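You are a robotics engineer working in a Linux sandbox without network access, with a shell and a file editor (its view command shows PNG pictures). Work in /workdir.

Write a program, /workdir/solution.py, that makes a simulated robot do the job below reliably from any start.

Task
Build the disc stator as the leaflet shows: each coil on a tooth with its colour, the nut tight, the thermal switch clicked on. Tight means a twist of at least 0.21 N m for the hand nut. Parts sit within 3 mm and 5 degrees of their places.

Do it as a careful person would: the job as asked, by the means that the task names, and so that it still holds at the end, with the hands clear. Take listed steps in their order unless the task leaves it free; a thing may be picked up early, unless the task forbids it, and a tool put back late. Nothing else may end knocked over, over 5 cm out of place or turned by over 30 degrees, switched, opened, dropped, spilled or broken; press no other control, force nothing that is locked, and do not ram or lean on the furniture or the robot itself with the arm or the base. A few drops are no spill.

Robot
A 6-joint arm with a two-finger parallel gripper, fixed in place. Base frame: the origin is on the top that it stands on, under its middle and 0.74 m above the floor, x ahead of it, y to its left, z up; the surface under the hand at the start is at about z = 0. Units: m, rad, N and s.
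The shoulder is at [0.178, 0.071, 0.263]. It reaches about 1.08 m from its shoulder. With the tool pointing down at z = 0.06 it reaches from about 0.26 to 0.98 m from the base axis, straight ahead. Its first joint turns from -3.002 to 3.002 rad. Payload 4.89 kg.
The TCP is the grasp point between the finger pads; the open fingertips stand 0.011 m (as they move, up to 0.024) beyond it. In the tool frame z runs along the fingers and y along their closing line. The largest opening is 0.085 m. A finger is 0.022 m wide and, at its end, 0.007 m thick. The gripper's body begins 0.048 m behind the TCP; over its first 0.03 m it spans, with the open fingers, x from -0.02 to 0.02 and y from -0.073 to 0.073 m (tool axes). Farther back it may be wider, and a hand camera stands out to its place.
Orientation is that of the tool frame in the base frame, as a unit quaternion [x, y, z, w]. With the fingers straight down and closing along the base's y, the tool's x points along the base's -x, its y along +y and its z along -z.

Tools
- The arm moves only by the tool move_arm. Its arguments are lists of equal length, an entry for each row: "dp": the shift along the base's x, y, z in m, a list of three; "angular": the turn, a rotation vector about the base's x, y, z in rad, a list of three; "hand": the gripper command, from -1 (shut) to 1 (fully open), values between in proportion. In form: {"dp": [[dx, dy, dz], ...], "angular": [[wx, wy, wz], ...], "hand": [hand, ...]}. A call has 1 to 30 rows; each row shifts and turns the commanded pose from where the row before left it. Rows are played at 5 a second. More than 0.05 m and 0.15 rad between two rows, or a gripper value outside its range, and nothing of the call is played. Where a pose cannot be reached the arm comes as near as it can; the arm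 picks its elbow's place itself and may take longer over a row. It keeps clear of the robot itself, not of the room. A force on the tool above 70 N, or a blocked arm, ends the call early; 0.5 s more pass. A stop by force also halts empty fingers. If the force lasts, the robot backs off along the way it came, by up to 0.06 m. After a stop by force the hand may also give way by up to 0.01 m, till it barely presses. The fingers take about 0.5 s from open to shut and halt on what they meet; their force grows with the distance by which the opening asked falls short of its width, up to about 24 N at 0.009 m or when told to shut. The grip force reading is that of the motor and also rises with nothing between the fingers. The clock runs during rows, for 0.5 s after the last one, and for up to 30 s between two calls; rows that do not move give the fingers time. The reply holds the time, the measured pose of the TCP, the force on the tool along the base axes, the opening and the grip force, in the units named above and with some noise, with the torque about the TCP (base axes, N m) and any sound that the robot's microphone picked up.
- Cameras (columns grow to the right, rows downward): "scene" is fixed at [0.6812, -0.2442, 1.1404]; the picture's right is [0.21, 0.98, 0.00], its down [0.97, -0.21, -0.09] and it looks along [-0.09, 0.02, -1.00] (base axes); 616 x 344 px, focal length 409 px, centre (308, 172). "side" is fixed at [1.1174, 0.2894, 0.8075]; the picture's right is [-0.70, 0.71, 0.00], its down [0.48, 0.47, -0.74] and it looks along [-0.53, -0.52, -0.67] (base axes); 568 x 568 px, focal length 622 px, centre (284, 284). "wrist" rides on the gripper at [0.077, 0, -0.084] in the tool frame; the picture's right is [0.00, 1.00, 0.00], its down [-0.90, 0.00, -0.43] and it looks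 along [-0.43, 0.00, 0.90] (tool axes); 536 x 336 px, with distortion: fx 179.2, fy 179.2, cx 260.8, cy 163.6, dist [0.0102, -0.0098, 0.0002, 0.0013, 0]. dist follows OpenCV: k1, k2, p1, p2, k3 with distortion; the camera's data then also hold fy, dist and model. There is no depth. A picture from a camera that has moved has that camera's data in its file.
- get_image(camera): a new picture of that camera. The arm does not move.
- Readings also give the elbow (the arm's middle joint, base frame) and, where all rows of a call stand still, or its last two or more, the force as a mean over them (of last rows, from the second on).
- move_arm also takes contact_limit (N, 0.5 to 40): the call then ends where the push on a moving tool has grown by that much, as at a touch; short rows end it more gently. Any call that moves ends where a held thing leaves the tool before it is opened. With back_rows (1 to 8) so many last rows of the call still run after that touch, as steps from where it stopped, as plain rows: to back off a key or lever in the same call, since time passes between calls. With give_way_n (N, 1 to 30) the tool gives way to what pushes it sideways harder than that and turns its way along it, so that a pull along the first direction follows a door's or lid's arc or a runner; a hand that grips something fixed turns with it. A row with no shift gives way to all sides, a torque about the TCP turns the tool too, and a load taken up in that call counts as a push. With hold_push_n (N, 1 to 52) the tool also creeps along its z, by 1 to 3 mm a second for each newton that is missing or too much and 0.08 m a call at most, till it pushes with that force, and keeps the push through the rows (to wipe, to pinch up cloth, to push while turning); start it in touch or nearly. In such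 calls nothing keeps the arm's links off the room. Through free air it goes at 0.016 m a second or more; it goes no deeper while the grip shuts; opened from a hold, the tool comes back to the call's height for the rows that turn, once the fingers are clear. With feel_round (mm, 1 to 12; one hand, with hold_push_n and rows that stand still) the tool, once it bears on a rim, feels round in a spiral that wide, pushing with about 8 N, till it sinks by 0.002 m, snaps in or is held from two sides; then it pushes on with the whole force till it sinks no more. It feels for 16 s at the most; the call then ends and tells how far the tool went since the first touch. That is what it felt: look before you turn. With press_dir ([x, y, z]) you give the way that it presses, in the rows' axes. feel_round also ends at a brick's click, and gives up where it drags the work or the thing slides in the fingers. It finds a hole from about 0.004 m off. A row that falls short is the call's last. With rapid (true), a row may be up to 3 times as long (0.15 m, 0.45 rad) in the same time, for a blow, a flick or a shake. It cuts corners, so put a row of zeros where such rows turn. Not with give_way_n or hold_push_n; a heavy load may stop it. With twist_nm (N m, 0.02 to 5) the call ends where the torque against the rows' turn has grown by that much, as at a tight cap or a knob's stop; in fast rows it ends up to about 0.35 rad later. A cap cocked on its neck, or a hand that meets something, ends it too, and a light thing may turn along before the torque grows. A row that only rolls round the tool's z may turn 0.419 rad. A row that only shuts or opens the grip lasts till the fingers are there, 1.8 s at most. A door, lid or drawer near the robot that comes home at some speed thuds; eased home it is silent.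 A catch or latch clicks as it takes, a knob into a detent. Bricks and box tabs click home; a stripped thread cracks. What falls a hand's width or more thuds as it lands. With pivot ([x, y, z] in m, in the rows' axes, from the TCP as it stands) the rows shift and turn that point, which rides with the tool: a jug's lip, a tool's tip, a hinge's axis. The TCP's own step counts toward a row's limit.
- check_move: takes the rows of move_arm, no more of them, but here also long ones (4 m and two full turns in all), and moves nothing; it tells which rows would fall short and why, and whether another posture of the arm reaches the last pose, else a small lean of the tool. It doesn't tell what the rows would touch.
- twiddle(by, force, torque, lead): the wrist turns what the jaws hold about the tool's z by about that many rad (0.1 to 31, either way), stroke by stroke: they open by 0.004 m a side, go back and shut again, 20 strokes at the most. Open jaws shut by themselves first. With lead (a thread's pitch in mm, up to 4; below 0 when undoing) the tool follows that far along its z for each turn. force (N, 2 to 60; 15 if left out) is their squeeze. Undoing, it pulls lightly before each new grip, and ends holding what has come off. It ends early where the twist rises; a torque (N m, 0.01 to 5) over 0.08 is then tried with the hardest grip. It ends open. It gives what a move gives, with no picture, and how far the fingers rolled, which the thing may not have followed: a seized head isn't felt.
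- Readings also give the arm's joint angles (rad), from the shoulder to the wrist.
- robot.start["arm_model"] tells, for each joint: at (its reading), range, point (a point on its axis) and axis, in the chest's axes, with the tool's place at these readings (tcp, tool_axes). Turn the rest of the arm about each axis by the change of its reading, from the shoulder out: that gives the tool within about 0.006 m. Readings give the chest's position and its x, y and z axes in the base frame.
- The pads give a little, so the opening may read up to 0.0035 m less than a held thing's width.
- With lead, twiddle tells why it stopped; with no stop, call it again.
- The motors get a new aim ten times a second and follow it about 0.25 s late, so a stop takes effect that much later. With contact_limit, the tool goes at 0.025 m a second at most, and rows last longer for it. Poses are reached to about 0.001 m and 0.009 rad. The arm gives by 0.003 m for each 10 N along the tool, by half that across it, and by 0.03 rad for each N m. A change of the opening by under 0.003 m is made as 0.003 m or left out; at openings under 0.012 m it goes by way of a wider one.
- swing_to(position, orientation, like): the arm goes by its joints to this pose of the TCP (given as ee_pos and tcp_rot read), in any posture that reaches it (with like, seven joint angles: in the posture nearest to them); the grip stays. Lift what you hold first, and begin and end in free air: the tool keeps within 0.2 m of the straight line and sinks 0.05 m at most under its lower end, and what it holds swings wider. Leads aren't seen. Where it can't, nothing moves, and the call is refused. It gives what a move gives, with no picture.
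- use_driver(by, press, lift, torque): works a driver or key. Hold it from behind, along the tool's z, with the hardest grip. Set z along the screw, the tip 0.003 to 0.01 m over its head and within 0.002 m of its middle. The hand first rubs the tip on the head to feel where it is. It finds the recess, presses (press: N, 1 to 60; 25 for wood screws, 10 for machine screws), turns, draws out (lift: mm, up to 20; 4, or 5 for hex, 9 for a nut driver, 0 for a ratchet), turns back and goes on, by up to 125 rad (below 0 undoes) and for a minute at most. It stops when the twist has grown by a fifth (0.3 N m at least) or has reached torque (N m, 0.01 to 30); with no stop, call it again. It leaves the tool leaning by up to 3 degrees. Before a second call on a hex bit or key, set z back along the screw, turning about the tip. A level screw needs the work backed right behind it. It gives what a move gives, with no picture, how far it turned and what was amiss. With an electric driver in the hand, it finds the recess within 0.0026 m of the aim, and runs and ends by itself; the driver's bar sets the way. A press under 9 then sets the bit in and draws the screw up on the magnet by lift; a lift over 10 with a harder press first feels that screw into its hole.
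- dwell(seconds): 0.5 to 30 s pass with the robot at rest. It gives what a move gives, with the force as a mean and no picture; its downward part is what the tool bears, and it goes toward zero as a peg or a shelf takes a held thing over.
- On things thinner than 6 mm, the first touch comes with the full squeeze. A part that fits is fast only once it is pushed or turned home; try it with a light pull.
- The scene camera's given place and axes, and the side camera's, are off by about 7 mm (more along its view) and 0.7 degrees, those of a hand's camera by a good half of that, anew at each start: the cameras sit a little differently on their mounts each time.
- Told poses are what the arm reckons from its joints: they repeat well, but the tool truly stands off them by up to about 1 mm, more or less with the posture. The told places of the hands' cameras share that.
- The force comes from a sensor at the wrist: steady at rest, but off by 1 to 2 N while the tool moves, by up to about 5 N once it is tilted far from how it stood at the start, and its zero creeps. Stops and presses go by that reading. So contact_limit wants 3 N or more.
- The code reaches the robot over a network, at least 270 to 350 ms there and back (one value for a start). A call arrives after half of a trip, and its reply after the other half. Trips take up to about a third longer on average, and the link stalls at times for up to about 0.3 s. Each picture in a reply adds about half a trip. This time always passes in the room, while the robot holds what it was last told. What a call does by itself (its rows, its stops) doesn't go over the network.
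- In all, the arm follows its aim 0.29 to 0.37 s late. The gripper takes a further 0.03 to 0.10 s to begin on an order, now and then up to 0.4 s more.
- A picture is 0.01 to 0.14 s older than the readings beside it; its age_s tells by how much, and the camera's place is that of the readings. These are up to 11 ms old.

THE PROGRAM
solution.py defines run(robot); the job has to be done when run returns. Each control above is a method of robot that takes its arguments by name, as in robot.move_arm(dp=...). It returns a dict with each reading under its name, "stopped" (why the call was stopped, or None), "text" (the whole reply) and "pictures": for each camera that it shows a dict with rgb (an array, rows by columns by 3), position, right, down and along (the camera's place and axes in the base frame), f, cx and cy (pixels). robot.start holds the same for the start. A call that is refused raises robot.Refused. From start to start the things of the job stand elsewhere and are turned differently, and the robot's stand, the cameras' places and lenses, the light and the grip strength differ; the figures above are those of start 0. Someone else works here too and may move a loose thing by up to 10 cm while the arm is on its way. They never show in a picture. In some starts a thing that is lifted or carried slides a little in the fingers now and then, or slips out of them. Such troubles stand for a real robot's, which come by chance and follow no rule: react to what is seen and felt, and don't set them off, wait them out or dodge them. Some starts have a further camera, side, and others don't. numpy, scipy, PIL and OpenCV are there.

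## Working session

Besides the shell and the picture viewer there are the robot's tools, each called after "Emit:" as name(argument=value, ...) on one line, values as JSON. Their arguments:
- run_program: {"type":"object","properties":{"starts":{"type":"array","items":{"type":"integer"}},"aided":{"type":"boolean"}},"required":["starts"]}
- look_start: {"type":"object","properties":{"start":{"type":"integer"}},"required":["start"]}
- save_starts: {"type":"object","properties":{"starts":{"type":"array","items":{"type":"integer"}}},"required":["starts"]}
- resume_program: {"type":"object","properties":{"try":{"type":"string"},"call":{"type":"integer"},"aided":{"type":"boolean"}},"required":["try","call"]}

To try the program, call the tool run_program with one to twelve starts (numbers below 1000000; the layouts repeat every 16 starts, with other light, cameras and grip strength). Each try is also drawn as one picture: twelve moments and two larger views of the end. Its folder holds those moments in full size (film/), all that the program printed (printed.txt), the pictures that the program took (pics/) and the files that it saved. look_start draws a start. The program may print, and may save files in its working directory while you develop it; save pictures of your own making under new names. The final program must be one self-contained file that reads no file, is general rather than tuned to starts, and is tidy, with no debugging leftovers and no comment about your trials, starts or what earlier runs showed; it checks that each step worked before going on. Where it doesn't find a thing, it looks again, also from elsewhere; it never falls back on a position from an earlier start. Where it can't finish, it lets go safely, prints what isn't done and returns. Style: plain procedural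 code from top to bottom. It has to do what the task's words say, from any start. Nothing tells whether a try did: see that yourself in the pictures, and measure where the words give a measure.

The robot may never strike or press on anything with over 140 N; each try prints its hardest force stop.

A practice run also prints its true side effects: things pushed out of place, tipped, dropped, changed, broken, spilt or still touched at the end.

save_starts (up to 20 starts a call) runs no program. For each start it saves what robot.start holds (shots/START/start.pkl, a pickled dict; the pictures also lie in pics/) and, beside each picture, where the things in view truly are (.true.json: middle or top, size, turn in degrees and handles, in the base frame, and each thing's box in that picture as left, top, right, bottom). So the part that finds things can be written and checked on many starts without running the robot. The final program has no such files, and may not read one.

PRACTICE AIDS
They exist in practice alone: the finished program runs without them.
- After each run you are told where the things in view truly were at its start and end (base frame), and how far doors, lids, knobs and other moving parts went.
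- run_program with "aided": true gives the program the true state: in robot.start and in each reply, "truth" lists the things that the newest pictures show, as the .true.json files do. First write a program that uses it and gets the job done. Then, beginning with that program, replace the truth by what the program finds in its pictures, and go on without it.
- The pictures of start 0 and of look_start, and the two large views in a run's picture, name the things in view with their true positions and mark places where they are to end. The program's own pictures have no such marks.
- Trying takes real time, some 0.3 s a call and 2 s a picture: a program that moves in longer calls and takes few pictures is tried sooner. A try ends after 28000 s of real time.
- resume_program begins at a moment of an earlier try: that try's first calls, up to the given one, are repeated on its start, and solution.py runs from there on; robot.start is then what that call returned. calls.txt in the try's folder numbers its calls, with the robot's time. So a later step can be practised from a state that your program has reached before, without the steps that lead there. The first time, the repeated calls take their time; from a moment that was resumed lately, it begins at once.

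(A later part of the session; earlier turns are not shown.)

```bash
cd /workdir; cat src/a_*.py src/b_*.py
```

```text
"""Builds the disc stator: nine coils, the centre bush, the connection board, the hand nut, the thermal switch.

A pose is a pair (position, axes) in the base frame. A part's pose is that of its middle, with z up when fitted.
"""
from contextlib import suppress
from types import SimpleNamespace

import cv2
import numpy as np
from scipy.optimize import least_squares
from scipy.spatial.transform import Rotation

PI = np.pi
UP = np.array([0.0, 0.0, 1.0])
STILL = [0.0, 0.0, 0.0]

# The arm and its hand.
SHOULDER = np.array([0.06, 0.0, 0.263])
UPPER_ARM, FOREARM, SIDE_OFFSET, WRIST_LINK, HAND_LENGTH = 0.425, 0.392, 0.134, 0.1, 0.242
ROLL_LIMIT, FOLD_LIMIT = 2.93, 1.1
FULL_OPENING, GRIP_PLAY, LOOK_BACK = 0.085, 0.014, 0.11
CAMERA_PLACE, CAMERA_TILT = np.array([0.0768, 0.0, -0.0845]), 0.4455
CLEAR_ROWS = 187

# What stands round the work: the robot's raised plate and its post, and the leaflets behind the stator.
STAND_MIDDLE, STAND_HALF = np.array([0.015, -0.02, 0.08]), np.array([0.135, 0.195, 0.02])
POST = (-0.087, -0.17, 0.03, 1.0)
LEAFLET_GAP, LEAFLET_SLOPE, LEAFLET_TOP, WALL_GAP = 0.2, np.radians(58), 0.265, 0.44
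LEAFLET_MIDDLES, LEAFLET_HALF = np.array([-0.012, 0.65]), 0.25
CLUTTER_TOP = 0.03

# The stator, in its own frame: x points from the stud to the switch holder.
PLATE_HALF, PLATE_TOP, SEAT, TOOTH_TOP, STUD_TOP = 0.111, 0.010, 0.022, 0.049, 0.076
PLATE_BOX = (PLATE_HALF, PLATE_HALF, PLATE_TOP)
COIL_RING, DOT_RING, DOT_RADIUS = 0.061, 0.0635, 0.0063
TAB_RING, BOARD_SEAT, NUT_SEAT, NUT_TRAVEL = 0.100, 0.046, 0.064, 0.009
STATOR_PILLARS = ((0, 0, 0.088, 0.05), (0, 0, 0.045, 0.065), (0, 0, 0.016, 0.081), (0.1, 0, 0.015, 0.032),
                  (0, 0.1, 0.013, 0.032), (0, -0.1, 0.013, 0.032))
TOOTH_ANGLES = (np.arange(9) + 0.5) * 2 * PI / 9
THREAD_PITCH, NUT_TWISTS = 1.5, (0.3, 0.3, 0.3, 0.3, 0.27, 0.24)

# The parts: their sizes, and their tints (log red/green, log blue/green) beside the table's.
COILS = ("red coil", "yellow coil", "blue coil")
BUSH, BOARD, NUT, SWITCH = "centre bush", "connection board", "hand nut", "thermal switch"
ROUND = (BUSH, BOARD, NUT)
SIZES = {**{coil: (0.044, 0.051, 0.024) for coil in COILS}, BUSH: (0.034, 0.034, 0.024),
         BOARD: (0.090, 0.090, 0.018), NUT: (0.032, 0.032, 0.016), SWITCH: (0.0206, 0.0146, 0.026)}
TINTS = {"red coil": (0.65, 0.05), "yellow coil": (0.13, -0.56), "blue coil": (-0.24, 0.49), BUSH: (-0.07, 0.10),
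         BOARD: (-0.18, -0.22), NUT: (0.13, -0.48), SWITCH: (-0.04, 0.08)}
CONTRASTS = {"red coil": (2.2, -1.1, -1.1), "yellow coil": (1.0, 1.0, -2.0), "blue coil": (-1.1, -1.1, 2.2),
             BUSH: (-5.0, 0.0, 5.0), BOARD: (2.5, -2.5, 0.0), NUT: (3.0, 1.5, -4.5), SWITCH: (0.0, 0.5, 1.5)}
COIL_GRIPS = ((0.0, 0.0, 0.0, 0.044), (0.0087, 0.0022, 1.222, 0.048), (0.0, 0.0053, 0.733, 0.053))
COIL_HOLE = np.array([[-0.0146, 0.008, 0], [-0.0146, -0.008, 0], [0.0146, -0.0186, 0], [0.0146, 0.0186, 0]])
COIL_WALL = 0.0074

# How far a part may be shifted along, and turned about, the base's axes when it is fitted to a picture.
ON_TABLE, ON_SEAT = (0.005, 0.005, 0.0, 0.0, 0.0, 0.2), (0.002, 0.002, 0.0, 0.0, 0.0, 0.03)
IN_HAND, ANYHOW = (0.0001, 0.0001, 0.004, 0.0, 0.0, 0.0), (0.005, 0.005, 0.005, 0.2, 0.2, 0.2)

S = SimpleNamespace()


class Setback(Exception):
    """A step went wrong and may be tried again."""


class Unfinished(Exception):
    """The job cannot be carried on."""


# ---------------------------------------------------------------- poses

def turn(vector):
    return cv2.Rodrigues(np.array(vector, float))[0]


def turn_between(axes_from, axes_to):
    return Rotation.from_matrix(axes_to @ axes_from.T).as_rotvec()


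def heading(angle):
    return np.array([np.cos(angle), np.sin(angle), 0.0])


def bearing(vector):
    return np.arctan2(vector[1], vector[0])


def apart(a, b):
    """The distance between two points as seen from above."""
    return np.hypot(a[0] - b[0], a[1] - b[1])


def compose(a, b):
    return a[0] + a[1] @ b[0], a[1] @ b[1]


def invert(pose):
    return -pose[1].T @ pose[0], pose[1].T


def shifted(pose, shift):
    return pose[0] + shift, pose[1]


def backed(pose, distance):
    """The tool pose drawn back along the fingers."""
    return shifted(pose, -distance * pose[1][:, 2])


def tool_axes(yaw, pitch=0.0):
    """Fingers down with the camera towards yaw; a positive pitch raises the camera's side."""
    return turn(yaw * UP) @ np.diag([1.0, -1.0, -1.0]) @ turn([0, pitch, 0])


# ---------------------------------------------------------------- the arm's posture

def posture_of(pose):
    """Swing of the base, reach and height of the forearm's end, and the three angles of the wrist.

    S.wrist is 1 while the wrist stands ahead of the forearm's end, and -1 while it is folded back.
    """
    side, along = pose[1][:, 0], pose[1][:, 2]
    wrist = pose[0] - HAND_LENGTH * along - SHOULDER
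    swing = bearing(wrist) - np.arcsin(SIDE_OFFSET / max(np.hypot(*wrist[:2]), SIDE_OFFSET))
    ahead, left = heading(swing), heading(swing + PI / 2)
    link = np.cross(along, left)
    link /= np.linalg.norm(link)
    dip = np.arctan2(-link[2], link @ ahead) + (1 - S.wrist) * PI / 2
    link *= S.wrist
    end = wrist - WRIST_LINK * link
    return np.array([swing, end @ ahead, end[2], dip, S.wrist * np.arccos(along @ left),
                     np.arctan2(np.cross(side, link) @ along, -link @ side)])


def pose_of(posture):
    swing, reach, height, dip, lean, roll = posture
    link = turn(swing * UP) @ turn([0, dip, 0])
    wrist = SHOULDER + turn(swing * UP) @ [reach, SIDE_OFFSET, height] + WRIST_LINK * link[:, 0]
    axes = link @ turn([PI / 2 - lean, 0, 0]) @ np.diag([-1.0, 1.0, -1.0]) @ turn(roll * UP)
    return wrist + HAND_LENGTH * axes[:, 2], axes


def joints_of(posture):
    """The joint angles, as the robot reads them."""
    swing, reach, height, dip, lean, roll = posture
    stretch = reach ** 2 + height ** 2 - UPPER_ARM ** 2 - FOREARM ** 2
    elbow = np.arccos(np.clip(stretch / (2 * UPPER_ARM * FOREARM), -1, 1))
    shoulder = np.arctan2(reach, height) - np.arctan2(FOREARM * np.sin(elbow), UPPER_ARM + FOREARM * np.cos(elbow))
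    return np.array([swing, shoulder, 0.0, elbow, shoulder + elbow - dip, lean, roll])


def reach_to_spare(posture):
    """How far the posture is from the arm's limits and the forearm from the post; below zero it is out of reach."""
    stretch, joints = np.hypot(posture[1], posture[2]), joints_of(posture)
    ahead, left, _ = (np.array(POST[:3]) - SHOULDER) @ turn(posture[0] * UP)
    post = np.hypot(max(min(UPPER_ARM * np.sin(joints[1]), posture[1]) - ahead, 0), min(left, 0))
    return min(stretch - 0.16, 0.805 - stretch, posture[1] - 0.08, post - 0.082, 0.03 - min(left, ahead),
               0.2 * (ROLL_LIMIT - abs(joints[6])), 0.2 * (joints[4] + FOLD_LIMIT))


def tip_length(opening):
    """How far the fingertips stand beyond the TCP."""
    return 0.024 - 0.057 + np.sqrt(0.057 ** 2 - (opening / 2 - 0.0063) ** 2)


# ---------------------------------------------------------------- pictures

def project(picture, points):
    x, y, z = ((points - picture.position) @ picture.axes).T
    z = np.maximum(z, 1e-3)
    x, y = np.clip(x / z, -2, 2), np.clip(y / z, -2, 2)
    k1, k2, p1, p2, k3 = picture.dist
    r2 = x * x + y * y
    gain = 1 + r2 * (k1 + r2 * (k2 + r2 * k3))
    u = x * gain + 2 * p1 * x * y + p2 * (r2 + 2 * x * x)
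    v = y * gain + 2 * p2 * x * y + p1 * (r2 + 2 * y * y)
    return np.stack([u.T, v.T], -1) * picture.focal + picture.centre


def remounted(picture, mount):
    """The picture with its camera shifted and turned a little on its mount."""
    position, axes = compose((picture.position, picture.axes), (mount[:3], turn(mount[3:])))
    return SimpleNamespace(**{**vars(picture), "position": position, "axes": axes})


def read_picture(shot, camera):
    axes = Rotation.from_matrix(np.column_stack([shot["right"], shot["down"], shot["along"]])).as_matrix()
    rgb = np.asarray(shot["rgb"], np.float32)
    return SimpleNamespace(rgb=rgb, position=np.array(shot["position"], float), axes=axes,
                           focal=np.array([shot["f"], shot.get("fy", shot["f"])]),
                           centre=np.array([shot["cx"], shot["cy"]]), dist=shot.get("dist", np.zeros(5)),
                           rows=CLEAR_ROWS if camera == "wrist" else len(rgb))


def sample(image, pixels):
    pixels = np.asarray(pixels, np.float32)
    grid = pixels if pixels.ndim == 3 else pixels[None]
    values = cv2.remap(image, grid, None, cv2.INTER_CUBIC, borderMode=cv2.BORDER_REPLICATE)
    return values if pixels.ndim == 3 else values[0]


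def in_view(picture, pixels):
    """Which pixels lie in the part of the picture that the fingers never hide."""
    u, v = pixels[..., 0], pixels[..., 1]
    return (u > 2) & (u < picture.rgb.shape[1] - 3) & (v > 2) & (v < picture.rows - 3)


def square(half, step):
    """Points of a level square grid round the origin."""
    line = np.arange(-round(half / step), round(half / step) + 1) * step
    x, y = np.meshgrid(line, line)
    return np.stack([x, y, np.zeros_like(x)], -1)


def tint(rgb):
    logs = np.log(np.maximum(rgb, 0) + 4)
    return np.stack([logs[..., 0] - logs[..., 1], logs[..., 2] - logs[..., 1]], -1)


# ---------------------------------------------------------------- keeping clear

def hand_balls(opening):
    """Balls that cover the hand, in the tool frame: x, y, z, radius and the room wanted round each."""
    y, tip = opening / 2, tip_length(opening)
    finger = [(x, y + 0.004, tip - z, 0.005, 0.003) for x in (-0.006, 0.006) for z in (0.005, 0.016, 0.028)]
    finger += [(0, y + 0.016, tip - 0.052, 0.016, 0.008), (0, 0.022 + 0.7 * y, -0.06, 0.022, 0.012)]
    body = [(0, 0, -0.088, 0.04, 0.015), (0, 0, -0.13, 0.042, 0.015), (0, 0, -0.19, 0.045, 0.02),
            (-0.042, 0, -0.08, 0.024, 0.012), (-0.042, 0, -0.105, 0.024, 0.012), (0.082, 0, -0.097, 0.021, 0.015)]
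    return np.array(finger + [(x, -y, *rest) for x, y, *rest in finger] + body)


def arm_balls(pose, posture):
    """Balls that cover the wrist and the forearm, in the base frame."""
    ahead, shoulder = heading(posture[0]), joints_of(posture)[1]
    elbow = SHOULDER + UPPER_ARM * (np.sin(shoulder) * ahead + np.cos(shoulder) * UP)
    end = SHOULDER + posture[1] * ahead + posture[2] * UP
    wrist = [pose[0] - HAND_LENGTH * pose[1][:, 2], end + SIDE_OFFSET * heading(posture[0] + PI / 2), end]
    return np.array([(*point, 0.06, 0.03) for point in wrist]
                    + [(*(end + share * (elbow - end)), 0.045, 0.01) for share in (0.25, 0.5)])


def box_distance(points, half):
    beyond = np.abs(points) - half
    return np.linalg.norm(np.maximum(beyond, 0), axis=-1) + np.minimum(beyond.max(-1), 0)


def pillar_distance(points, pillars):
    """Distance to the nearest of some upright cylinders, each given as x, y, radius and top."""
    pillars = np.array(pillars)
    radial = np.linalg.norm(points[:, None, :2] - pillars[:, :2], axis=2)
    return box_distance(np.stack([radial, np.abs(points[:, 2:]) + 0 * radial], -1), pillars[:, 2:]).min(1)


def room_at(points, ignore=None):
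    """Distance from points to all that stands on the table; ignore is a loose part or the stator."""
    local = (points - S.stator[0]) @ S.stator[1]
    face = (local[:, 0] + LEAFLET_GAP) * np.sin(LEAFLET_SLOPE) + local[:, 2] * np.cos(LEAFLET_SLOPE)
    side = np.abs(local[:, 1:2] - LEAFLET_MIDDLES).min(1) - LEAFLET_HALF
    leaflet = np.max([face, side, local[:, 2] - LEAFLET_TOP], axis=0)
    if ignore is not None and ignore is not S.stator:
        leaflet = np.maximum(leaflet, 0.06 - np.linalg.norm(points - ignore.pose[0], axis=1))
    distances = [leaflet, local[:, 0] + WALL_GAP, box_distance(points - STAND_MIDDLE, STAND_HALF)]
    pillars = [POST] + [(*part.pose[0][:2], spread_of(part.kind), part.top) for part in S.loose if part is not ignore]
    if ignore is not S.stator:
        distances += [box_distance(local, PLATE_BOX), pillar_distance(local, STATOR_PILLARS)]
    return np.min(distances + [pillar_distance(points, pillars)], axis=0)


def spread_of(kind):
    """The radius of a part as seen from above."""
    return 0.031 if kind in COILS else 0.016 if kind == SWITCH else SIZES[kind][0] / 2


def crowding(pose, opening, ignore=None, floor=0.0, load=None):
    """Zero where hand and arm have all the room they want, and one more for each place where they come to touch."""
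    balls = hand_balls(opening) if load is None else np.vstack([hand_balls(opening), load])
    balls[:, :3] = pose[0] + balls[:, :3] @ pose[1].T
    balls = np.vstack([balls, arm_balls(pose, posture_of(pose))])
    room = np.minimum(room_at(balls[:, :3], ignore), balls[:, 2] - floor) - balls[:, 3]
    return (np.maximum(1 - room / balls[:, 4], 0) ** 2).sum()


def strain(pose, opening, ignore=None, floor=0.0):
    """The crowding of a pose, with a little more near the arm's limits; infinite out of reach."""
    spare = reach_to_spare(posture_of(pose))
    return np.inf if spare < 0 else crowding(pose, opening, ignore, floor) + 0.1 * max(1 - spare / 0.03, 0) ** 2


def load_balls():
    """Balls round the foot of the held part, in the tool frame."""
    if S.held is None:
        return None
    radius, depth = spread_of(S.held.kind), SIZES[S.held.kind][2] / 2
    level = here()[1].T
    foot = S.held.pose[0] - depth * level @ UP
    return np.array([(*(foot + level @ (radius * heading(a))), 0.0, 0.008) for a in np.arange(8) * PI / 4])


# ---------------------------------------------------------------- moving

def here():
    return np.array(S.now["ee_pos"]), Rotation.from_quat(S.now["tcp_rot"]).as_matrix()


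def note(reply):
    """Keeps the readings of a reply. Fingers that have lost their part may shut on anything, so they are freed."""
    S.now = reply
    if S.held is not None and reply["opening"] < S.held.width - 0.008:
        kind, S.held, S.last_seen = S.held.kind, None, here()[0] * [1, 1, 0]
        set_opening(reply["opening"] + GRIP_PLAY)
        play(*rows_through([shifted(here(), 0.04 * UP)]))
        raise Setback(f"the {kind} slipped out of the fingers")
    return reply


def play(shifts, turns, **options):
    """Plays rows with the present grip; returns why they ended early, or None."""
    command = float(np.clip(2 * S.opening / FULL_OPENING - 1, -1, 1))
    for first in range(0, len(shifts), 30):
        rows = slice(first, first + 30)
        reply = note(S.robot.move_arm(dp=np.array(shifts[rows]).tolist(), angular=np.array(turns[rows]).tolist(),
                                      hand=[command] * len(shifts[rows]), **options))
        if reply["stopped"] or "out of reach" in reply["text"]:
            return reply["stopped"] or "out of reach"
    return None


def rows_through(poses, step=0.048, angle=0.145):
    shifts, turns = [], []
    for a, b in zip([here()] + poses, poses):
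        shift, rotation = b[0] - a[0], turn_between(a[1], b[1])
        count = int(max(np.linalg.norm(shift) / step, np.linalg.norm(rotation) / angle)) + 1
        shifts += [shift / count] * count
        turns += [rotation / count] * count
    return shifts, turns


def glide(*poses):
    """Moves through some poses; an arm that cannot go on rises a little, towards the middle of its reach."""
    trouble = play(*rows_through(list(poses)))
    if trouble == "out of reach":
        outwards = heading(bearing(here()[0] - SHOULDER)) * np.sign(0.6 - apart(here()[0], SHOULDER))
        play(*rows_through([shifted(here(), 0.06 * UP + 0.04 * outwards)]))
    if trouble:
        raise Setback(f"the arm stopped on its way: {trouble}")


def settle(pose):
    """Moves straight to a pose close by and takes out what error is left."""
    for _ in range(2):
        if np.linalg.norm(here()[0] - pose[0]) > 0.0006 or np.linalg.norm(turn_between(here()[1], pose[1])) > 0.01:
            glide(pose)


def feel_to(pose, force=6):
    """Moves slowly straight to a pose; true if it met something on the way."""
    return play(*rows_through([pose], step=0.004), contact_limit=force) is not None


def set_opening(opening):
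    S.opening = opening
    play([STILL], [STILL])


def route(goal):
    """The lowest clear way to a pose: straight up, round the base, and straight down; None if there is none.

    From a tight place, a way will do that gets no tighter.
    """
    start = here()
    first, last = posture_of(start), posture_of(goal)
    count = int(max(np.abs(last - first) / [0.07, 0.04, 1, 0.1, 0.1, 0.1])) + 1
    line = [pose_of(first + (last - first) * share) for share in np.linspace(0, 1, count + 1)]
    slope = np.linspace(start[0][2], goal[0][2], count + 1)
    heights = np.arange(slope.min(), max(slope.max(), 0.45) + 0.01, 0.01)
    columns = [[(np.array([*position[:2], z]), axes) for z in heights] for position, axes in line]
    columns = [[pose for pose in column if reach_to_spare(posture_of(pose)) > 0.002] or column for column in columns]
    opening, load, options = max(S.now["opening"], S.opening), load_balls(), []
    limit = 1 + min(crowding(pose, opening, floor=CLUTTER_TOP, load=load) for pose in columns[0])
    for height in heights[::2]:
        way = [min(column, key=lambda pose: abs(pose[0][2] - max(z, height))) for column, z in zip(columns, slope)]
        worst = max(crowding(pose, opening, floor=CLUTTER_TOP, load=load) for pose in way)
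        if worst < limit:
            options.append((worst + 0.5 * height, way + [goal]))
        if worst < 0.15:
            break
    log('route', worst, goal[0]) if not options else None
    return min(options, key=lambda option: option[0])[1] if options else None


def travel(goal):
    way = route(goal)
    if way is None:
        raise Setback("the arm has no clear way")
    glide(*way)


def within_reach(*poses):
    """Asks the robot whether it can travel to the first pose and go on straight through the others."""
    way = route(poses[0])
    if way is None:
        return False
    shifts, turns = rows_through(way[:-1:len(way) // 16 + 1] + way[-2:] + list(poses[1:]), step=2.0, angle=2.0)
    return not S.robot.check_move(dp=np.array(shifts).tolist(), angular=np.array(turns).tolist(),
                                  hand=[1.0] * len(shifts)).get("would fall short")


def take_posture(posture):
    """Swings the arm into a posture by its joints, unless it stands so already."""
    joints, (position, axes) = joints_of(posture), pose_of(posture)
    if np.abs(joints - S.now["joint angles"]).max() > 0.3:
        with suppress(S.robot.Refused):
            note(S.robot.swing_to(position=position.tolist(), orientation=Rotation.from_matrix(axes).as_quat().tolist(),
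                                  like=joints.tolist()))
    S.wrist = np.sign(S.now["joint angles"][5])
    if np.abs(joints - S.now["joint angles"]).max() > 0.3:
        raise Setback("the arm found no way into the posture that it needs")


def fold_wrist(side):
    """Folds the wrist back (-1) or ahead (1), in free air on the open side of the stator."""
    if S.wrist != side:
        swing = bearing(S.stator[0] - SHOULDER) + 0.3
        before, after = (np.array([swing, 0.42, 0.18, (1 - s) * PI / 2, s * PI / 2, 0]) for s in (S.wrist, side))
        travel(pose_of(before))
        take_posture(after)


def effort(pose):
    """A small cost for the way from the present pose."""
    return 0.01 * np.abs(posture_of(pose) - posture_of(here()))[[0, 3, 4, 5]].sum()


# ---------------------------------------------------------------- looking

def is_table(tints):
    return (np.abs(tints[..., 1] - tints[..., 0]) < 0.07) & (np.abs(tints.sum(-1)) < 0.12)


def balanced(picture):
    """The picture with its colours scaled so that the bare table is about one, and its saturation as a fourth."""
    rgb = picture.rgb / np.float32(np.exp([S.table_tint[0], 0, S.table_tint[1]]))
    tints = tint(cv2.GaussianBlur(rgb, (0, 0), 1.2))
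    green = rgb[:picture.rows, :, 1]
    table = green[is_table(tints[:picture.rows]) & (green > np.median(green) / 2)]
    level = np.median(table) if table.size > 2000 else np.percentile(green, 85)
    layers = np.dstack([rgb, np.ptp(rgb, axis=2)]) / np.float32(level)
    return SimpleNamespace(**vars(picture), layers=layers, tints=tints)


def take_picture(camera="wrist"):
    picture = read_picture(S.robot.get_image(camera=camera)["pictures"][camera], camera)
    return balanced(remounted(picture, S.mount) if camera == "wrist" else picture)


def viewpoint(target, distance, yaw, pitch):
    """The tool pose that shows the target a little above the middle of the wrist picture."""
    axes, angle = tool_axes(yaw, pitch), 0.2 - CAMERA_TILT
    return target - axes @ (CAMERA_PLACE + distance * np.array([np.sin(angle), 0, np.cos(angle)])), axes


def look_at(target, distance, yaw=None, pitch=0.0):
    """Takes a wrist picture of a point from a clear pose near the given yaw and pitch, or else from farther off."""
    for far, tilts in ((1.0, (0.0, -0.25, 0.25, 0.5)), (1.5, (0.0, 0.3, 0.6, 0.9))):
        options = []
        for direction in (yaw or 0.0) + np.arange(16) * PI / 8:
            for tilt in tilts:
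                pose = viewpoint(target, far * distance, direction, pitch + tilt)
                cost = strain(pose, FULL_OPENING, floor=CLUTTER_TOP)
                if cost < 1:
                    wish = effort(pose) if yaw is None else 0.5 * (1 - np.cos(direction - yaw))
                    options.append((cost + wish + 0.2 * abs(tilt), pose))
        for _, pose in sorted(options, key=lambda option: option[0])[:8]:
            if within_reach(pose):
                travel(pose)
                return take_picture()
    log('noview', target)
    return take_picture()
```

View /workdir/runs/068_start71/film.png

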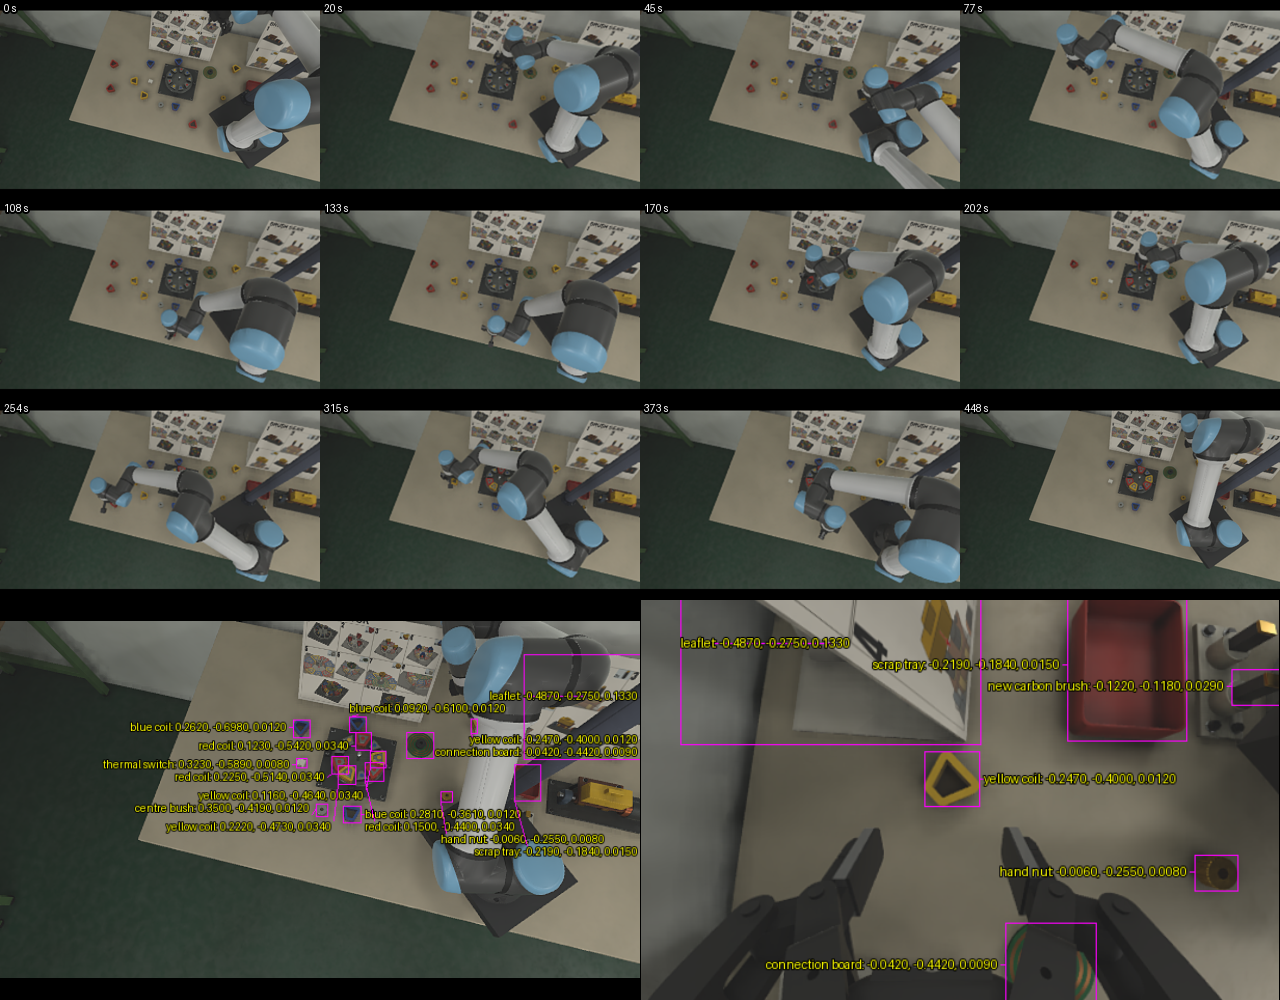

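```bash
cd /workdir; cat src/e_*.py src/f_*.py
```

```text
# ---------------------------------------------------------------- keeping track of the loose parts

def forget(part):
    S.loose = [other for other in S.loose if other is not part]
    S.last_seen = part.pose[0] * [1, 1, 0]


def note_parts(picture, place, half):
    """Brings the list of loose parts up to date within a square; where two finds overlap the larger counts."""
    S.views = S.views[-40:] + [picture]
    S.loose = [part for part in S.loose if table_share(picture, face_points(part.kind, part.pose)) < 0.8]
    for kind in SIZES:
        for part in parts_in(picture, kind, place, half):
            overlap = [apart(other.pose[0], part.pose[0]) < 0.7 * (spread_of(kind) + spread_of(other.kind))
                       for other in S.loose]
            if all((spread_of(kind), part.sharpness) > (spread_of(other.kind), other.sharpness)
                   for other, clash in zip(S.loose, overlap) if clash):
                S.loose = [other for other, clash in zip(S.loose, overlap) if not clash] + [part]
    log('parts', [(p.kind[:6], p.pose[0], round(p.quality, 2)) for p in S.loose if apart(p.pose[0], place) < half])


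def known(kind):
    return [part for part in S.loose if part.kind == kind and not part.is_stuck]


def is_accounted_for(place, picture):
    """Whether a known part, loose or fitted, shows in the picture where this place does."""
    sight = (place - picture.position) / np.linalg.norm(place - picture.position)
    taken = S.loose + sum(S.filled.values(), [])
    return any(np.linalg.norm(np.cross(other.pose[0] - place, sight)) < 0.015 for other in taken)


def has_room(kind, place):
    """Whether a part's middle can be at a place at all."""
    local = (place - S.stator[0]) @ S.stator[1]
    return room_at(place[None])[0] > 0 and box_distance(local, PLATE_BOX) > min(SIZES[kind]) / 2


def examine(kind, place, picture):
    """Looks from three more sides at a place seen in a picture, and notes a part of this kind, however it lies."""
    pictures = [picture] + [look_at(place, 0.2, yaw, 0.1) for yaw in (0.0, 2.1, 4.2)]
    pose, quality = fit_anyhow(pictures, kind, place)
    log('examine', kind, place, pose and (pose[0], pose[1][:, 2]), quality, pose and [has_its_colour(p, kind, pose) for p in pictures])
    if quality > (0.7 if kind == SWITCH else 0.45) and sum(has_its_colour(view, kind, pose) for view in pictures) > 2:
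        if has_room(kind, pose[0]) and not all(is_accounted_for(pose[0], view) for view in pictures):
            axes = pose[1] if pose[1][2, 2] > 0 else turned_over(pose[1])
            S.loose.append(loose_part(kind, (pose[0], axes), quality, quality / np.sqrt(0.15), is_flat=False))


def odd_places(picture, kind, place, half):
    """Places where the picture hints at a part that does not lie flat on the table; the likeliest first."""
    hints = []
    for rest in resting_poses(kind, place, toppled=True):
        for lift in (0.0, 0.012, 0.024, 0.048):
            for pose in search(picture, kind, shifted(rest, lift * UP), half, most=100):
                if has_its_colour(picture, kind, pose) and has_room(kind, pose[0]):
                    pose, quality = refine([picture], kind, pose, ANYHOW)
                    hints.append((quality, pose[0]))
    places = []
    for quality, hint in sorted(hints, key=lambda hint: -hint[0]):
        if quality > 0.45 and all(apart(hint, other) > 0.025 for other in places):
            places.append(hint)
            log('hint', kind, hint, quality, is_accounted_for(hint, picture))
    return [hint for hint in places if not is_accounted_for(hint, picture)]


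def overview(yaw=None):
    """Views that together show the table round the stator: the place looked at, the distance and the yaw."""
    places = [(0.12, 0.3), (-0.1, 0.3), (-0.14, 0), (-0.1, -0.3), (0.12, -0.3), (0.12, 0)]
    return [(on_stator(x, y, 0), 0.36, yaw) for x, y in places]


def survey(place, distance=0.28, yaw=None):
    note_parts(look_at(place, distance, yaw), place, 0.85 * distance)


def look_for(kind, count):
    """Searches until so many loose parts of a kind are known: first for flat ones, then for those that lie anyhow."""
    near = [(S.last_seen, distance, yaw) for distance, yaw in ((0.28, None), (0.22, 0.0), (0.22, 2.1), (0.22, 4.2))
            if S.last_seen is not None]
    far = [(on_stator(x, side * y, 0), 0.25, yaw) for yaw in (None, 2.5)
           for x, side in ((0.07, 1), (0.28, -1), (-0.14, 1)) for y in np.arange(-2, 3) * 0.24]
    for view in near + overview(yaw=0.0):
        if len(known(kind)) < count:
            survey(*view)
    for place, distance, yaw in near + far:
        if len(known(kind)) < count:
            survey(place, distance, yaw)
        if len(known(kind)) < count:
            for hint in odd_places(S.views[-1], kind, place, 0.85 * distance)[:2]:
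                if len(known(kind)) < count:
                    examine(kind, hint, S.views[-1])
    if len(known(kind)) < count:
        raise Unfinished(f"a {kind} was not found within reach")


def follow(part, picture):
    """Corrects a part's pose from a close picture; false if the picture does not show it there."""
    pose = part.pose
    if not part.is_flat:
        return has_its_colour(picture, part.kind, pose)
    for _ in range(2):
        pose, quality = refine([picture], part.kind, pose, ON_TABLE)
    log('follow', part.kind, pose[0], pose[0] - part.pose[0], turn_between(part.pose[1], pose[1])[2], quality)
    if quality < (0.76 if part.kind in COILS else 0.62) or not has_its_colour(picture, part.kind, pose):
        return False
    part.pose = pose
    return True


def confirm(part, picture):
    """Follows a part in a picture or, as shadows and reflections may hide it, in a few from elsewhere."""
    for pitch in (0.25, -0.2, None):
        if follow(part, picture):
            return
        is_gone = table_share(picture, face_points(part.kind, part.pose)) > 0.8
        if pitch is None or is_gone:
            break
        picture = look_at(part.pose[0], 0.22, pitch=pitch)
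    forget(part)
    if not is_gone:
        examine(part.kind, part.pose[0], picture)
    raise Setback(f"the {part.kind} is not as it was seen before")


def end_darkness(picture, pose, end):
    """How much darker the middle of one end of the switch is than its rim."""
    face = np.array([[x, y, end * SIZES[SWITCH][2] / 2] for x in (-0.003, 0, 0.003, -0.0088, 0.0088)
                     for y in (-0.001, 0, 0.001)])
    green = sample(picture.rgb, project(picture, pose[0] + face @ pose[1].T))[:, 1]
    return 1 - green[:9].mean() / green[9:].mean()


def read_switch(part):
    """Makes sure how the switch lies, and turns its pose so that the socket is at the end against z."""
    picture = look_at(part.pose[0], 0.17, pitch=0.25)
    seen = parts_in(picture, SWITCH, part.pose[0], 0.02)
    if not seen:
        forget(part)
        raise Setback("the thermal switch is not where it was seen")
    part.pose, darkness = seen[0].pose, {}
    for end in (1, -1):
        normal = end * part.pose[1][:, 2]
        for yaw, pitch in ((bearing(normal), -0.4), (bearing(-normal), 0.85)):
            if abs(normal[2]) < 0.5 and end not in darkness:
                picture = look_at(part.pose[0], 0.17, yaw, pitch)
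                follow(part, picture)
            sight = picture.position - part.pose[0]
            if normal @ sight > 0.4 * np.linalg.norm(sight):
                darkness[end] = end_darkness(picture, part.pose, end) - 0.15
    log('switch', part.pose, darkness)
    if not darkness:
        raise Setback("neither end of the thermal switch could be seen")
    if darkness.get(1, 0) > darkness.get(-1, 0):
        part.pose = part.pose[0], turned_over(part.pose[1])
    part.is_read = True


# ---------------------------------------------------------------- picking up and putting down

def grips_on(part):
    """Where the fingers can close on a part: the middle, the direction and the width of each grip."""
    position, axes = levelled(part.kind, part.pose)
    if part.kind == SWITCH:
        return [(position, bearing(axes[:, k]), SIZES[SWITCH][k]) for k in range(3) if abs(axes[2, k]) < 0.6]
    if on_side(axes):
        return [(position, bearing(axes[:, 2]) + angle, SIZES[part.kind][k]) for angle, k in ((PI / 2, 1), (0, 2))]
    if part.kind in COILS:
        return [(position + axes @ [x, side * y, 0], bearing(axes[:, 0]) + side * angle, width)
                for x, y, angle, width in COIL_GRIPS for side in ((1, -1) if angle else (1,))]
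    return [(position, angle, 0.034 if part.kind == BUSH else 0.032) for angle in np.arange(12) * PI / 12]


def grasps_on(part, grips, pitches, tip_height):
    """Tool poses for some grips, in the part's frame, with the fingertips so high above the part's foot."""
    grasps, level = [], levelled(part.kind, part.pose)
    foot = depth_of(part.kind, level[1])
    for middle, direction, width in grips:
        for yaw in (direction + PI / 2, direction - PI / 2):
            for pitch in pitches:
                axes = tool_axes(yaw, pitch)
                tip = middle + 0.008 * np.sin(pitch) * heading(yaw)
                tip[2] += tip_height - foot + 0.011 * abs(np.sin(pitch))
                grasp = compose(invert(level), backed((tip, axes), tip_length(width)))
                pose = compose(part.pose, grasp)
                cost = sum(strain(backed(pose, back), width + GRIP_PLAY, part) for back in (0, 0.05, LOOK_BACK))
                grasps.append(SimpleNamespace(pose=grasp, width=width, pitch=pitch,
                                              cost=cost + 0.3 * pitch ** 2 + effort(pose) + 0.3 * (width > 0.05)))
    return [grasp for grasp in grasps if grasp.cost < np.inf]


def can_grasp(part, grasp):
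    pose = compose(part.pose, grasp.pose)
    return within_reach(backed(pose, LOOK_BACK), pose)


def plan_fitting(part, seats):
    """The easiest upright grasp that also suits one of the seats, and that seat; or None."""
    if part.pose[1][2, 2] < 0.9 or not part.is_flat:
        return None
    options = []
    grips = grips_on(part)[:1] if part.kind in COILS + (SWITCH,) else grips_on(part)
    grasps = {height: grasps_on(part, grips, [0.0], height) for height in {seat.tip_height for seat in seats}}
    for seat in seats:
        for grasp in grasps[seat.tip_height]:
            for yaw in seat.turns:
                pose = seat.pose[0], turn(yaw * UP) @ seat.pose[1]
                tool = compose(pose, grasp.pose)
                cost = sum(strain(backed(tool, back), grasp.width + GRIP_PLAY, S.stator) for back in (0, 0.07))
                options.append((grasp.cost + cost + 0.01 * abs(posture_of(tool)[5]), grasp, pose))
    for cost, grasp, pose in sorted(options, key=lambda option: option[0])[:4]:
        tool = compose(pose, grasp.pose)
        if cost < 0.6 and can_grasp(part, grasp) and within_reach(backed(tool, 0.07), tool):
            return grasp, pose
    return None


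def uprightness(kind, axes):
    """One for a part that stands as it is fitted; coils and the bush are alike at both ends."""
    return abs(axes[2, 2]) if kind in COILS + (BUSH,) else axes[2, 2]


def ways_to_shift(part):
    """Grasps for moving a part elsewhere, easiest first, each with the axes that the part is to have there."""
    options, level = [], levelled(part.kind, part.pose)[1]
    pitches = np.radians([-45, -40, -30, -20, -10, 0, 10, 20, 30, 40, 45, 50, 55])
    heights = (0.006,) if part.kind == BOARD else (0.003,) if part.is_flat else (0.004, 0.011)
    for grasp in sum((grasps_on(part, grips_on(part), pitches, height) for height in heights), []):
        for tilt in (0, PI / 2, -PI / 2):
            axes = turn(tilt * level @ grasp.pose[1][:, 1]) @ level
            gain = uprightness(part.kind, axes) > min(uprightness(part.kind, level) + 0.5, 0.7)
            if -0.8 < grasp.pitch + tilt < 1.0 and (gain or tilt == 0):
                options.append((grasp.cost + (0 if gain else 1), grasp, axes))
    return sorted(options, key=lambda option: option[0])[:15]


def pick(part, grasp, rest):
    """Looks at a part once more from above the grasp, takes it and lifts it."""
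    set_opening(grasp.width + GRIP_PLAY)
    travel(backed(compose(part.pose, grasp.pose), LOOK_BACK))
    confirm(part, take_picture())
    pose = compose(part.pose, grasp.pose)
    if np.linalg.norm(here()[0] - backed(pose, LOOK_BACK)[0]) > 0.02:
        travel(backed(pose, LOOK_BACK))
    glide(backed(pose, 0.035))
    settle(backed(pose, 0.035))
    if not feel_to(pose):
        set_opening(0.0)
    forget(part)
    log('grip', part.kind, S.now["opening"], here()[0] - pose[0])
    if abs(S.now["opening"] - grasp.width) > (0.004 if grasp.width < 0.05 and part.is_flat else 0.012):
        is_there = S.now["opening"] > 0.01
        let_go(grasp.width + GRIP_PLAY)
        if is_there:
            examine(part.kind, part.pose[0], look_at(part.pose[0], 0.22))
        raise Setback(f"the fingers did not close on the {part.kind}")
    position, axes = compose(invert(here()), part.pose)
    position[1] = invert(grasp.pose)[0][1]
    S.held = SimpleNamespace(kind=part.kind, width=S.now["opening"], pose=(position, axes), rest=rest)
    glide(backed(pose, 0.06))


def let_go(opening):
    """Opens the fingers and draws them back."""
    S.held = None
    set_opening(opening)
    play(*rows_through([backed(here(), 0.06)]))


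def free_spots(kind):
    """Bare places on the table that the upright hand reaches with ease, the handiest first."""
    disc = square(0.05, 0.0125).reshape(-1, 3)
    spots = []
    for x in np.arange(-0.12, 0.33, 0.03):
        for y in np.arange(-0.42, 0.43, 0.03):
            spot = on_stator(x, y, 0.0)
            room = room_at(spot[None] + 0.01 * UP)[0] - spread_of(kind)
            if 0.38 < apart(spot, SHOULDER) < 0.8 and bearing(spot - SHOULDER) > -1.35 and room > 0.025:
                if any(table_share(view, spot + disc) > 0.97 for view in S.views):
                    spots.append((apart(spot, here()[0]) + 20 * max(0.07 - room, 0), spot))
    return [spot for _, spot in sorted(spots, key=lambda spot: spot[0])]


def put_down():
    """Sets the held part down on a free spot, lying as its entry rest tells, where it is easy to take again."""
    kind, options = S.held.kind, []
    for rank, spot in enumerate(free_spots(kind)[:50]):
        for yaw in np.arange(16) * PI / 8:
            axes = turn(yaw * UP) @ S.held.rest
            pose = spot + depth_of(kind, axes) * UP, axes
            tool = tool_for(pose)
            cost = sum(strain(backed(tool, back), S.held.width + GRIP_PLAY, floor=-0.004) for back in (0, 0.06))
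            askew = np.sin(bearing(axes[:, 0]) - bearing(spot - SHOULDER)) ** 2
            options.append((cost + 0.1 * askew + effort(tool) + 0.003 * rank, tool, pose))
    for cost, tool, pose in sorted(options, key=lambda option: option[0])[:150]:
        part = loose_part(kind, pose)
        handy = abs(pose[1][2, 2]) > 0.7 or any(way[0] < 0.8 for way in ways_to_shift(part))
        above, behind = shifted(tool, 0.03 * UP), backed(tool, 0.06)
        if cost < 4 and handy and within_reach(above, tool, behind, shifted(behind, 0.05 * UP)):
            travel(above)
            feel_to(shifted(tool, -0.004 * UP), 5)
            log('down', kind, pose[0], cost, here()[0] - tool[0])
            let_go(S.held.width + GRIP_PLAY)
            S.last_seen = pose[0] * [1, 1, 0]
            if kind == NUT:
                S.nut_top = pose[1][:, 2]
            return
    raise Unfinished(f"there is no free spot for the {kind}")


def shift_aside(part):
    """Moves a part that lies awkwardly to a free spot, and stands it up; behind the post that takes a folded wrist."""
    ways = {}
    for S.wrist in (-1, 1):
        ways[S.wrist] = ways_to_shift(part)
    for side in sorted(ways, key=lambda side: ways[side][0][0] - 0.15 * side if ways[side] else np.inf):
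        for cost, grasp, rest in ways[side]:
            if cost < (10 if part.is_flat else 4):
                fold_wrist(side)
                if can_grasp(part, grasp):
                    log('shift', part.kind, part.pose[0], side, cost, grasp.pitch, grasp.width)
                    pick(part, grasp, rest)
                    put_down()
                    fold_wrist(1)
                    survey(S.last_seen)
                    return
    log('ways', [(side, [w[0] for w in ways[side][:3]]) for side in ways])
    part.is_stuck = True
    raise Setback(f"a {part.kind} lies out of reach")


def fetch(kind, seats):
    """Takes a part so that it can go straight down on a seat, moving it first if need be; returns where it goes."""
    for _ in range(5):
        look_for(kind, len(seats))
        parts = sorted(known(kind), key=lambda part: -part.quality)[:len(seats)]
        part = min(parts, key=lambda part: apart(part.pose[0], S.stator[0]))
        if kind == SWITCH and part.is_flat and not part.is_read:
            read_switch(part)
        if kind == NUT and part.pose[1][:, 2] @ S.nut_top < -0.5:
            part.pose = part.pose[0], turned_over(part.pose[1])
        plan = plan_fitting(part, seats)
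        if plan:
            pick(part, plan[0], part.pose[1])
            return plan[1]
        shift_aside(part)
    raise Setback(f"the {kind} could not be laid ready")
```

```bash
cd /workdir; cat src/g_*.py; wc -l runs/068_start71/calls.txt; ls runs/068_start71/pics | wc -l
```

```text
# ---------------------------------------------------------------- fitting

def seats_for(kind):
    """Where parts of a kind belong, the turns in which they fit there, and how high to grip them for it."""
    def seat(radius, angle, foot, turns, tip_height):
        pose = on_stator(*(radius * heading(angle)[:2]), foot + SIZES[kind][2] / 2), turn(angle * UP) @ S.stator[1]
        return SimpleNamespace(pose=pose, turns=turns, tip_height=tip_height)

    if kind in COILS:
        return [seat(COIL_RING, angle, SEAT, [0.0], 0.013 if abs(np.cos(angle)) < 0.6 else 0.008)
                for angle, colour in zip(TOOTH_ANGLES, S.colours) if colour == kind]
    if kind == SWITCH:
        return [seat(TAB_RING, 0.0, SEAT, [PI / 2, -PI / 2], 0.008)]
    foot, tip_height = {BUSH: (SEAT, 0.009), BOARD: (BOARD_SEAT, 0.007), NUT: (NUT_SEAT, 0.003)}[kind]
    return [seat(0.0, 0.0, foot, np.arange(8) * PI / 4, tip_height)]


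def is_seated(picture, kind, seat, lift=0.0):
    """Whether the picture shows a part on its seat; the bush is known there as a light disc on the dark core."""
    if kind == BUSH:
        rings = (seat.pose[0] + circle(radius, SIZES[BUSH][2] / 2, STILL)[:, :3] for radius in (0.0135, 0.0205))
        inner, outer = (sample(picture.rgb, project(picture, ring))[:, 1] for ring in rings)
        log('seated', kind, np.percentile(inner / (outer + 1), 20))
        return np.percentile(inner / (outer + 1), 20) > 1.3
    pose = seat.pose[0] + lift * UP, turn(seat.turns[0] * UP) @ seat.pose[1]
    found, quality = refine([picture], kind, pose, ON_SEAT)
    log('seated', kind, (found[0] - pose[0]) * 1000, quality, has_its_colour(picture, kind, pose))
    return quality > 0.45 and apart(found[0], pose[0]) < 0.0025 and has_its_colour(picture, kind, pose)


def free_seats(kind):
    """The seats that still lack their part; the nut counts from the moment it is on the stud."""
    picture = look_at(on_stator(0.02, 0, TOOTH_TOP), 0.24, pitch=0.1)
    lifts = (NUT_TRAVEL, NUT_TRAVEL / 2, 0.0) if kind == NUT else (0.0,)
    seats = [(any(is_seated(picture, kind, seat, lift) for lift in lifts), seat) for seat in seats_for(kind)]
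    S.filled[kind] = [seat for is_filled, seat in seats if is_filled]
    return [seat for is_filled, seat in seats if not is_filled]


def measure_slide():
    """Sees how far the held part has slid down between the fingers."""
    picture, expected = take_picture(), compose(here(), S.held.pose)
    seen, quality = max((refine([picture], S.held.kind, shifted(expected, -slide * UP), IN_HAND)
                         for slide in (0.0, 0.004, 0.008, 0.012)), key=lambda fit: fit[1])
    log('held', S.held.kind, (seen[0] - expected[0]) * 1000, quality)
    if quality > 0.25 and expected[0][2] - seen[0][2] > 0.0015:
        S.held.pose = compose(invert(here()), shifted(expected, (seen[0] - expected[0]) * UP))
    return quality > 0.25


def tool_for(pose):
    """The tool pose that puts the held part at a pose."""
    return compose(pose, invert(S.held.pose))


def height_over(pose):
    return here()[0][2] - tool_for(pose)[0][2]


def bring_over(pose, height):
    """Carries the held part so high above a pose."""
    travel(shifted(tool_for(pose), height * UP))
    if not measure_slide():
        raise Setback(f"the {S.held.kind} has moved in the fingers")
    settle(shifted(tool_for(pose), height * UP))


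def lower_to(pose, force=6):
    """Lowers the held part straight down until it bears, or to just below a pose."""
    feel_to(shifted(here(), -(height_over(pose) + 0.005) * UP), force)
    log('lower', S.held.kind, (here()[0] - tool_for(pose)[0]) * 1000, S.now["force"])


def press(force, **options):
    play([STILL] * 10, [STILL] * 10, hold_push_n=force, **options)


def is_down(pose, margin):
    """Whether the held part is down at a pose, allowing for how it has slid in the fingers."""
    if height_over(pose) > margin:
        measure_slide()
    return height_over(pose) <= margin


def slide_on(kind, pose):
    """Lowers a coil over its tooth, or the bush or the board over the stud."""
    entry = (TOOTH_TOP if kind in COILS else STUD_TOP) - pose[0][2] + SIZES[kind][2] / 2
    bring_over(pose, entry + 0.012)
    lower_to(pose)
    for force in (9, 14):
        if not is_down(pose, 0.0012):
            press(force, feel_round=3)
            lower_to(pose)
    if not is_down(pose, 0.0017):
        glide(shifted(here(), (entry + 0.012 - height_over(pose)) * UP))
        raise Setback(f"the {kind} did not go down")
    let_go(S.held.width + 0.009)


def shows_collar():
    """Whether the upper face of the held nut is uneven: the collar that belongs underneath shades it."""
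    picture, middle = take_picture(), compose(here(), S.held.pose)[0]
    face = np.vstack([circle(radius, SIZES[NUT][2] / 2, STILL)[:, :3] for radius in np.linspace(0.008, 0.0125, 4)])
    dark, light = np.percentile(sample(picture.rgb, project(picture, middle + face))[:, 1], [8, 70])
    log('collar', 1 - dark / light)
    return dark < 0.7 * light


def start_nut(pose):
    """Sets the nut on the stud and turns it into the thread."""
    bring_over(pose, NUT_TRAVEL + 0.015)
    if shows_collar():
        S.held.pose = S.held.pose[0], turned_over(S.held.pose[1])
        S.held.rest = turned_over(S.held.rest)
        raise Setback("the hand nut is upside down")
    lower_to(pose, 5)
    if not is_down(pose, NUT_TRAVEL + 0.002):
        press(6, feel_round=2)
    if not is_down(pose, NUT_TRAVEL + 0.002) or height_over(pose) < NUT_TRAVEL / 3:
        glide(shifted(here(), 0.03 * UP))
        raise Setback("the hand nut did not meet the thread")
    step = (ROLL_LIMIT - 0.1 - S.now["joint angles"][6]) / 15
    play([STILL] * 15, [-step * UP] * 15, hold_push_n=4)
    let_go(SIZES[NUT][0] + GRIP_PLAY)


def tighten_nut():
    """Runs the nut down until the wrist feels the twist, and then makes sure that it sits on the board."""
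    width = SIZES[NUT][0]
    grip = on_stator(0, 0, NUT_SEAT + 0.0065 + tip_length(width)), tool_axes(posture_of(here())[0] + PI)
    set_opening(width + GRIP_PLAY)
    travel(backed(grip, 0.04))
    for twist in NUT_TWISTS:
        settle(grip)
        stop = note(S.robot.twiddle(by=13, torque=twist, lead=THREAD_PITCH))["stopped"]
        log('twiddle', twist, stop, S.now["fingers rolled"], [l for l in S.now["text"].split("\n") if "heard" in l], S.now["moment"], (here()[0] - grip[0]) * 1000)
        if stop:
            break
    let_go(width + GRIP_PLAY)
    if "twist" not in (stop or ""):
        raise Setback("the hand nut did not come tight")
    if not is_seated(look_at(on_stator(0, 0, NUT_SEAT), 0.2, pitch=-0.35), NUT, seats_for(NUT)[0]):
        raise Setback("the hand nut is not down on the board")


def has_snapped():
    return "snap" in S.now["text"]


def click_on_switch(pose):
    """Presses the switch home on its tab until it is heard to snap."""
    for force in (22, 32):
        bring_over(pose, 0.025)
        lower_to(pose, 5)
        if not has_snapped() and not is_down(pose, 0.004):
            press(force, feel_round=2)
        if not has_snapped() and is_down(pose, 0.004):
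            press(force)
        log('pressed', (here()[0] - tool_for(pose)[0]) * 1000, S.now["force"], has_snapped())
        if has_snapped():
            S.is_clicked = True
            let_go(S.held.width + GRIP_PLAY)
            return
        glide(shifted(here(), 0.025 * UP))
    raise Setback("the thermal switch did not click on")


def press_on_switch():
    """Presses with the shut fingers on a switch that has come onto its tab without a snap."""
    top = on_stator(TAB_RING, 0, SEAT + SIZES[SWITCH][2] + tip_length(0)), tool_axes(posture_of(here())[0] + PI)
    set_opening(0.0)
    travel(backed(top, 0.03))
    feel_to(top, 5)
    press(32)
    log('pressed on', (here()[0] - top[0]) * 1000, S.now["force"], has_snapped())
    S.is_clicked = has_snapped() or here()[0][2] < top[0][2] + 0.002
    let_go(GRIP_PLAY)


def fit_next(kind):
    """Fits one more part of a kind, unless the stator is seen to carry them all; true if it does."""
    seats = free_seats(kind)
    if not seats and kind == SWITCH and not S.is_clicked:
        press_on_switch()
        return False
    if not seats:
        if kind == NUT:
            tighten_nut()
        return True
    pose = fetch(kind, seats)
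    if kind == NUT:
        start_nut(pose)
    elif kind == SWITCH:
        click_on_switch(pose)
    else:
        slide_on(kind, pose)
    return False


def fit_all(kind):
    """Fits all parts of a kind, starting afresh with an empty hand after each setback."""
    for _ in range(16):
        try:
            if S.held is not None:
                put_down()
            fold_wrist(1)
            if fit_next(kind):
                S.loose = [part for part in S.loose if part.kind != kind]
                return
        except (Setback, S.robot.Refused) as setback:
            print(f"Trying again: {setback}.")
            log('SETBACK', setback)
    raise Unfinished(f"the {kind} could not be fitted")


def withdraw():
    """Sets down what is held and raises the hand."""
    with suppress(Unfinished, Setback, S.robot.Refused):
        if S.held is not None:
            put_down()
    with suppress(Setback, S.robot.Refused):
        if S.held is not None:
            feel_to(shifted(here(), -here()[0][2] * UP), 5)
            let_go(S.held.width + GRIP_PLAY)
        glide(shifted(here(), max(0.2 - here()[0][2], 0) * UP))


def run(robot):
    S.robot, S.now, S.opening, S.wrist, S.table_tint = robot, robot.start, FULL_OPENING, 1, np.zeros(2)
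    S.held, S.last_seen, S.loose, S.filled, S.views, S.nut_top, S.is_clicked = None, None, [], {}, [], UP, False
    to_do = [*COILS, BUSH, BOARD, NUT, SWITCH]
    try:
        take_posture(posture_of(here()))
        find_stator()
        for view in overview():
            survey(*view)
        while to_do:
            fit_all(to_do[0])
            to_do.pop(0)
    except (Unfinished, Setback, robot.Refused) as reason:
        print(f"Stopped: {reason}. Not done: {', '.join(to_do)}.")
    else:
        print("The stator is built.")
    withdraw()
263 runs/068_start71/calls.txt
98
```

```bash
cd /workdir; tail -n 62 runs/068_start71/calls.txt | cut -c1-260; ls runs/068_start71/pics | tail -n 24
```

```text
202 338.5 s move_arm
203 339.6 s move_arm
204 340.7 s move_arm
205 343.4 s move_arm
206 345.3 s move_arm
207 347.0 s move_arm
208 348.3 s move_arm
209 348.7 s check_move
210 352.8 s move_arm
211 353.2 s get_image
212 353.7 s check_move
213 356.6 s move_arm
214 357.0 s get_image
215 361.0 s check_move
216 365.2 s move_arm
217 370.3 s swing_to
218 370.7 s check_move
219 371.2 s check_move
220 372.7 s move_arm
221 377.4 s swing_to
222 377.8 s check_move
223 380.7 s move_arm
224 381.1 s get_image
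225 381.7 s check_move
226 385.9 s move_arm
227 386.2 s get_image
228 390.3 s check_move
229 393.0 s move_arm
230 393.3 s get_image
231 396.5 s check_move
232 401.1 s move_arm
233 406.4 s swing_to
234 406.8 s check_move
235 407.9 s move_arm
236 415.0 s move_arm
237 417.5 s move_arm
238 417.8 s get_image
239 419.3 s move_arm
240 420.6 s move_arm
241 421.7 s move_arm
242 422.9 s move_arm
243 424.1 s move_arm
244 425.3 s move_arm
245 426.4 s move_arm
246 427.6 s move_arm
247 428.8 s move_arm
248 430.0 s move_arm
249 431.1 s move_arm
250 432.4 s move_arm
251 433.5 s move_arm
252 434.7 s move_arm
253 435.8 s move_arm
254 437.1 s move_arm
255 438.2 s move_arm
256 439.4 s move_arm
257 440.6 s move_arm
258 441.8 s move_arm
259 442.9 s move_arm
260 444.2 s move_arm
261 445.3 s move_arm
262 446.4 s move_arm
263 447.5 s move_arm
202_wrist.json
202_wrist.png
209_wrist.json
209_wrist.png
214_wrist.json
214_wrist.png
223_wrist.json
223_wrist.png
229_wrist.json
229_wrist.png
234_wrist.json
234_wrist.png
245_wrist.json
245_wrist.png
248_wrist.json
248_wrist.png
259_wrist.json
259_wrist.png
262_wrist.json
262_wrist.png
266_wrist.json
266_wrist.png
275_wrist.json
275_wrist.png
```

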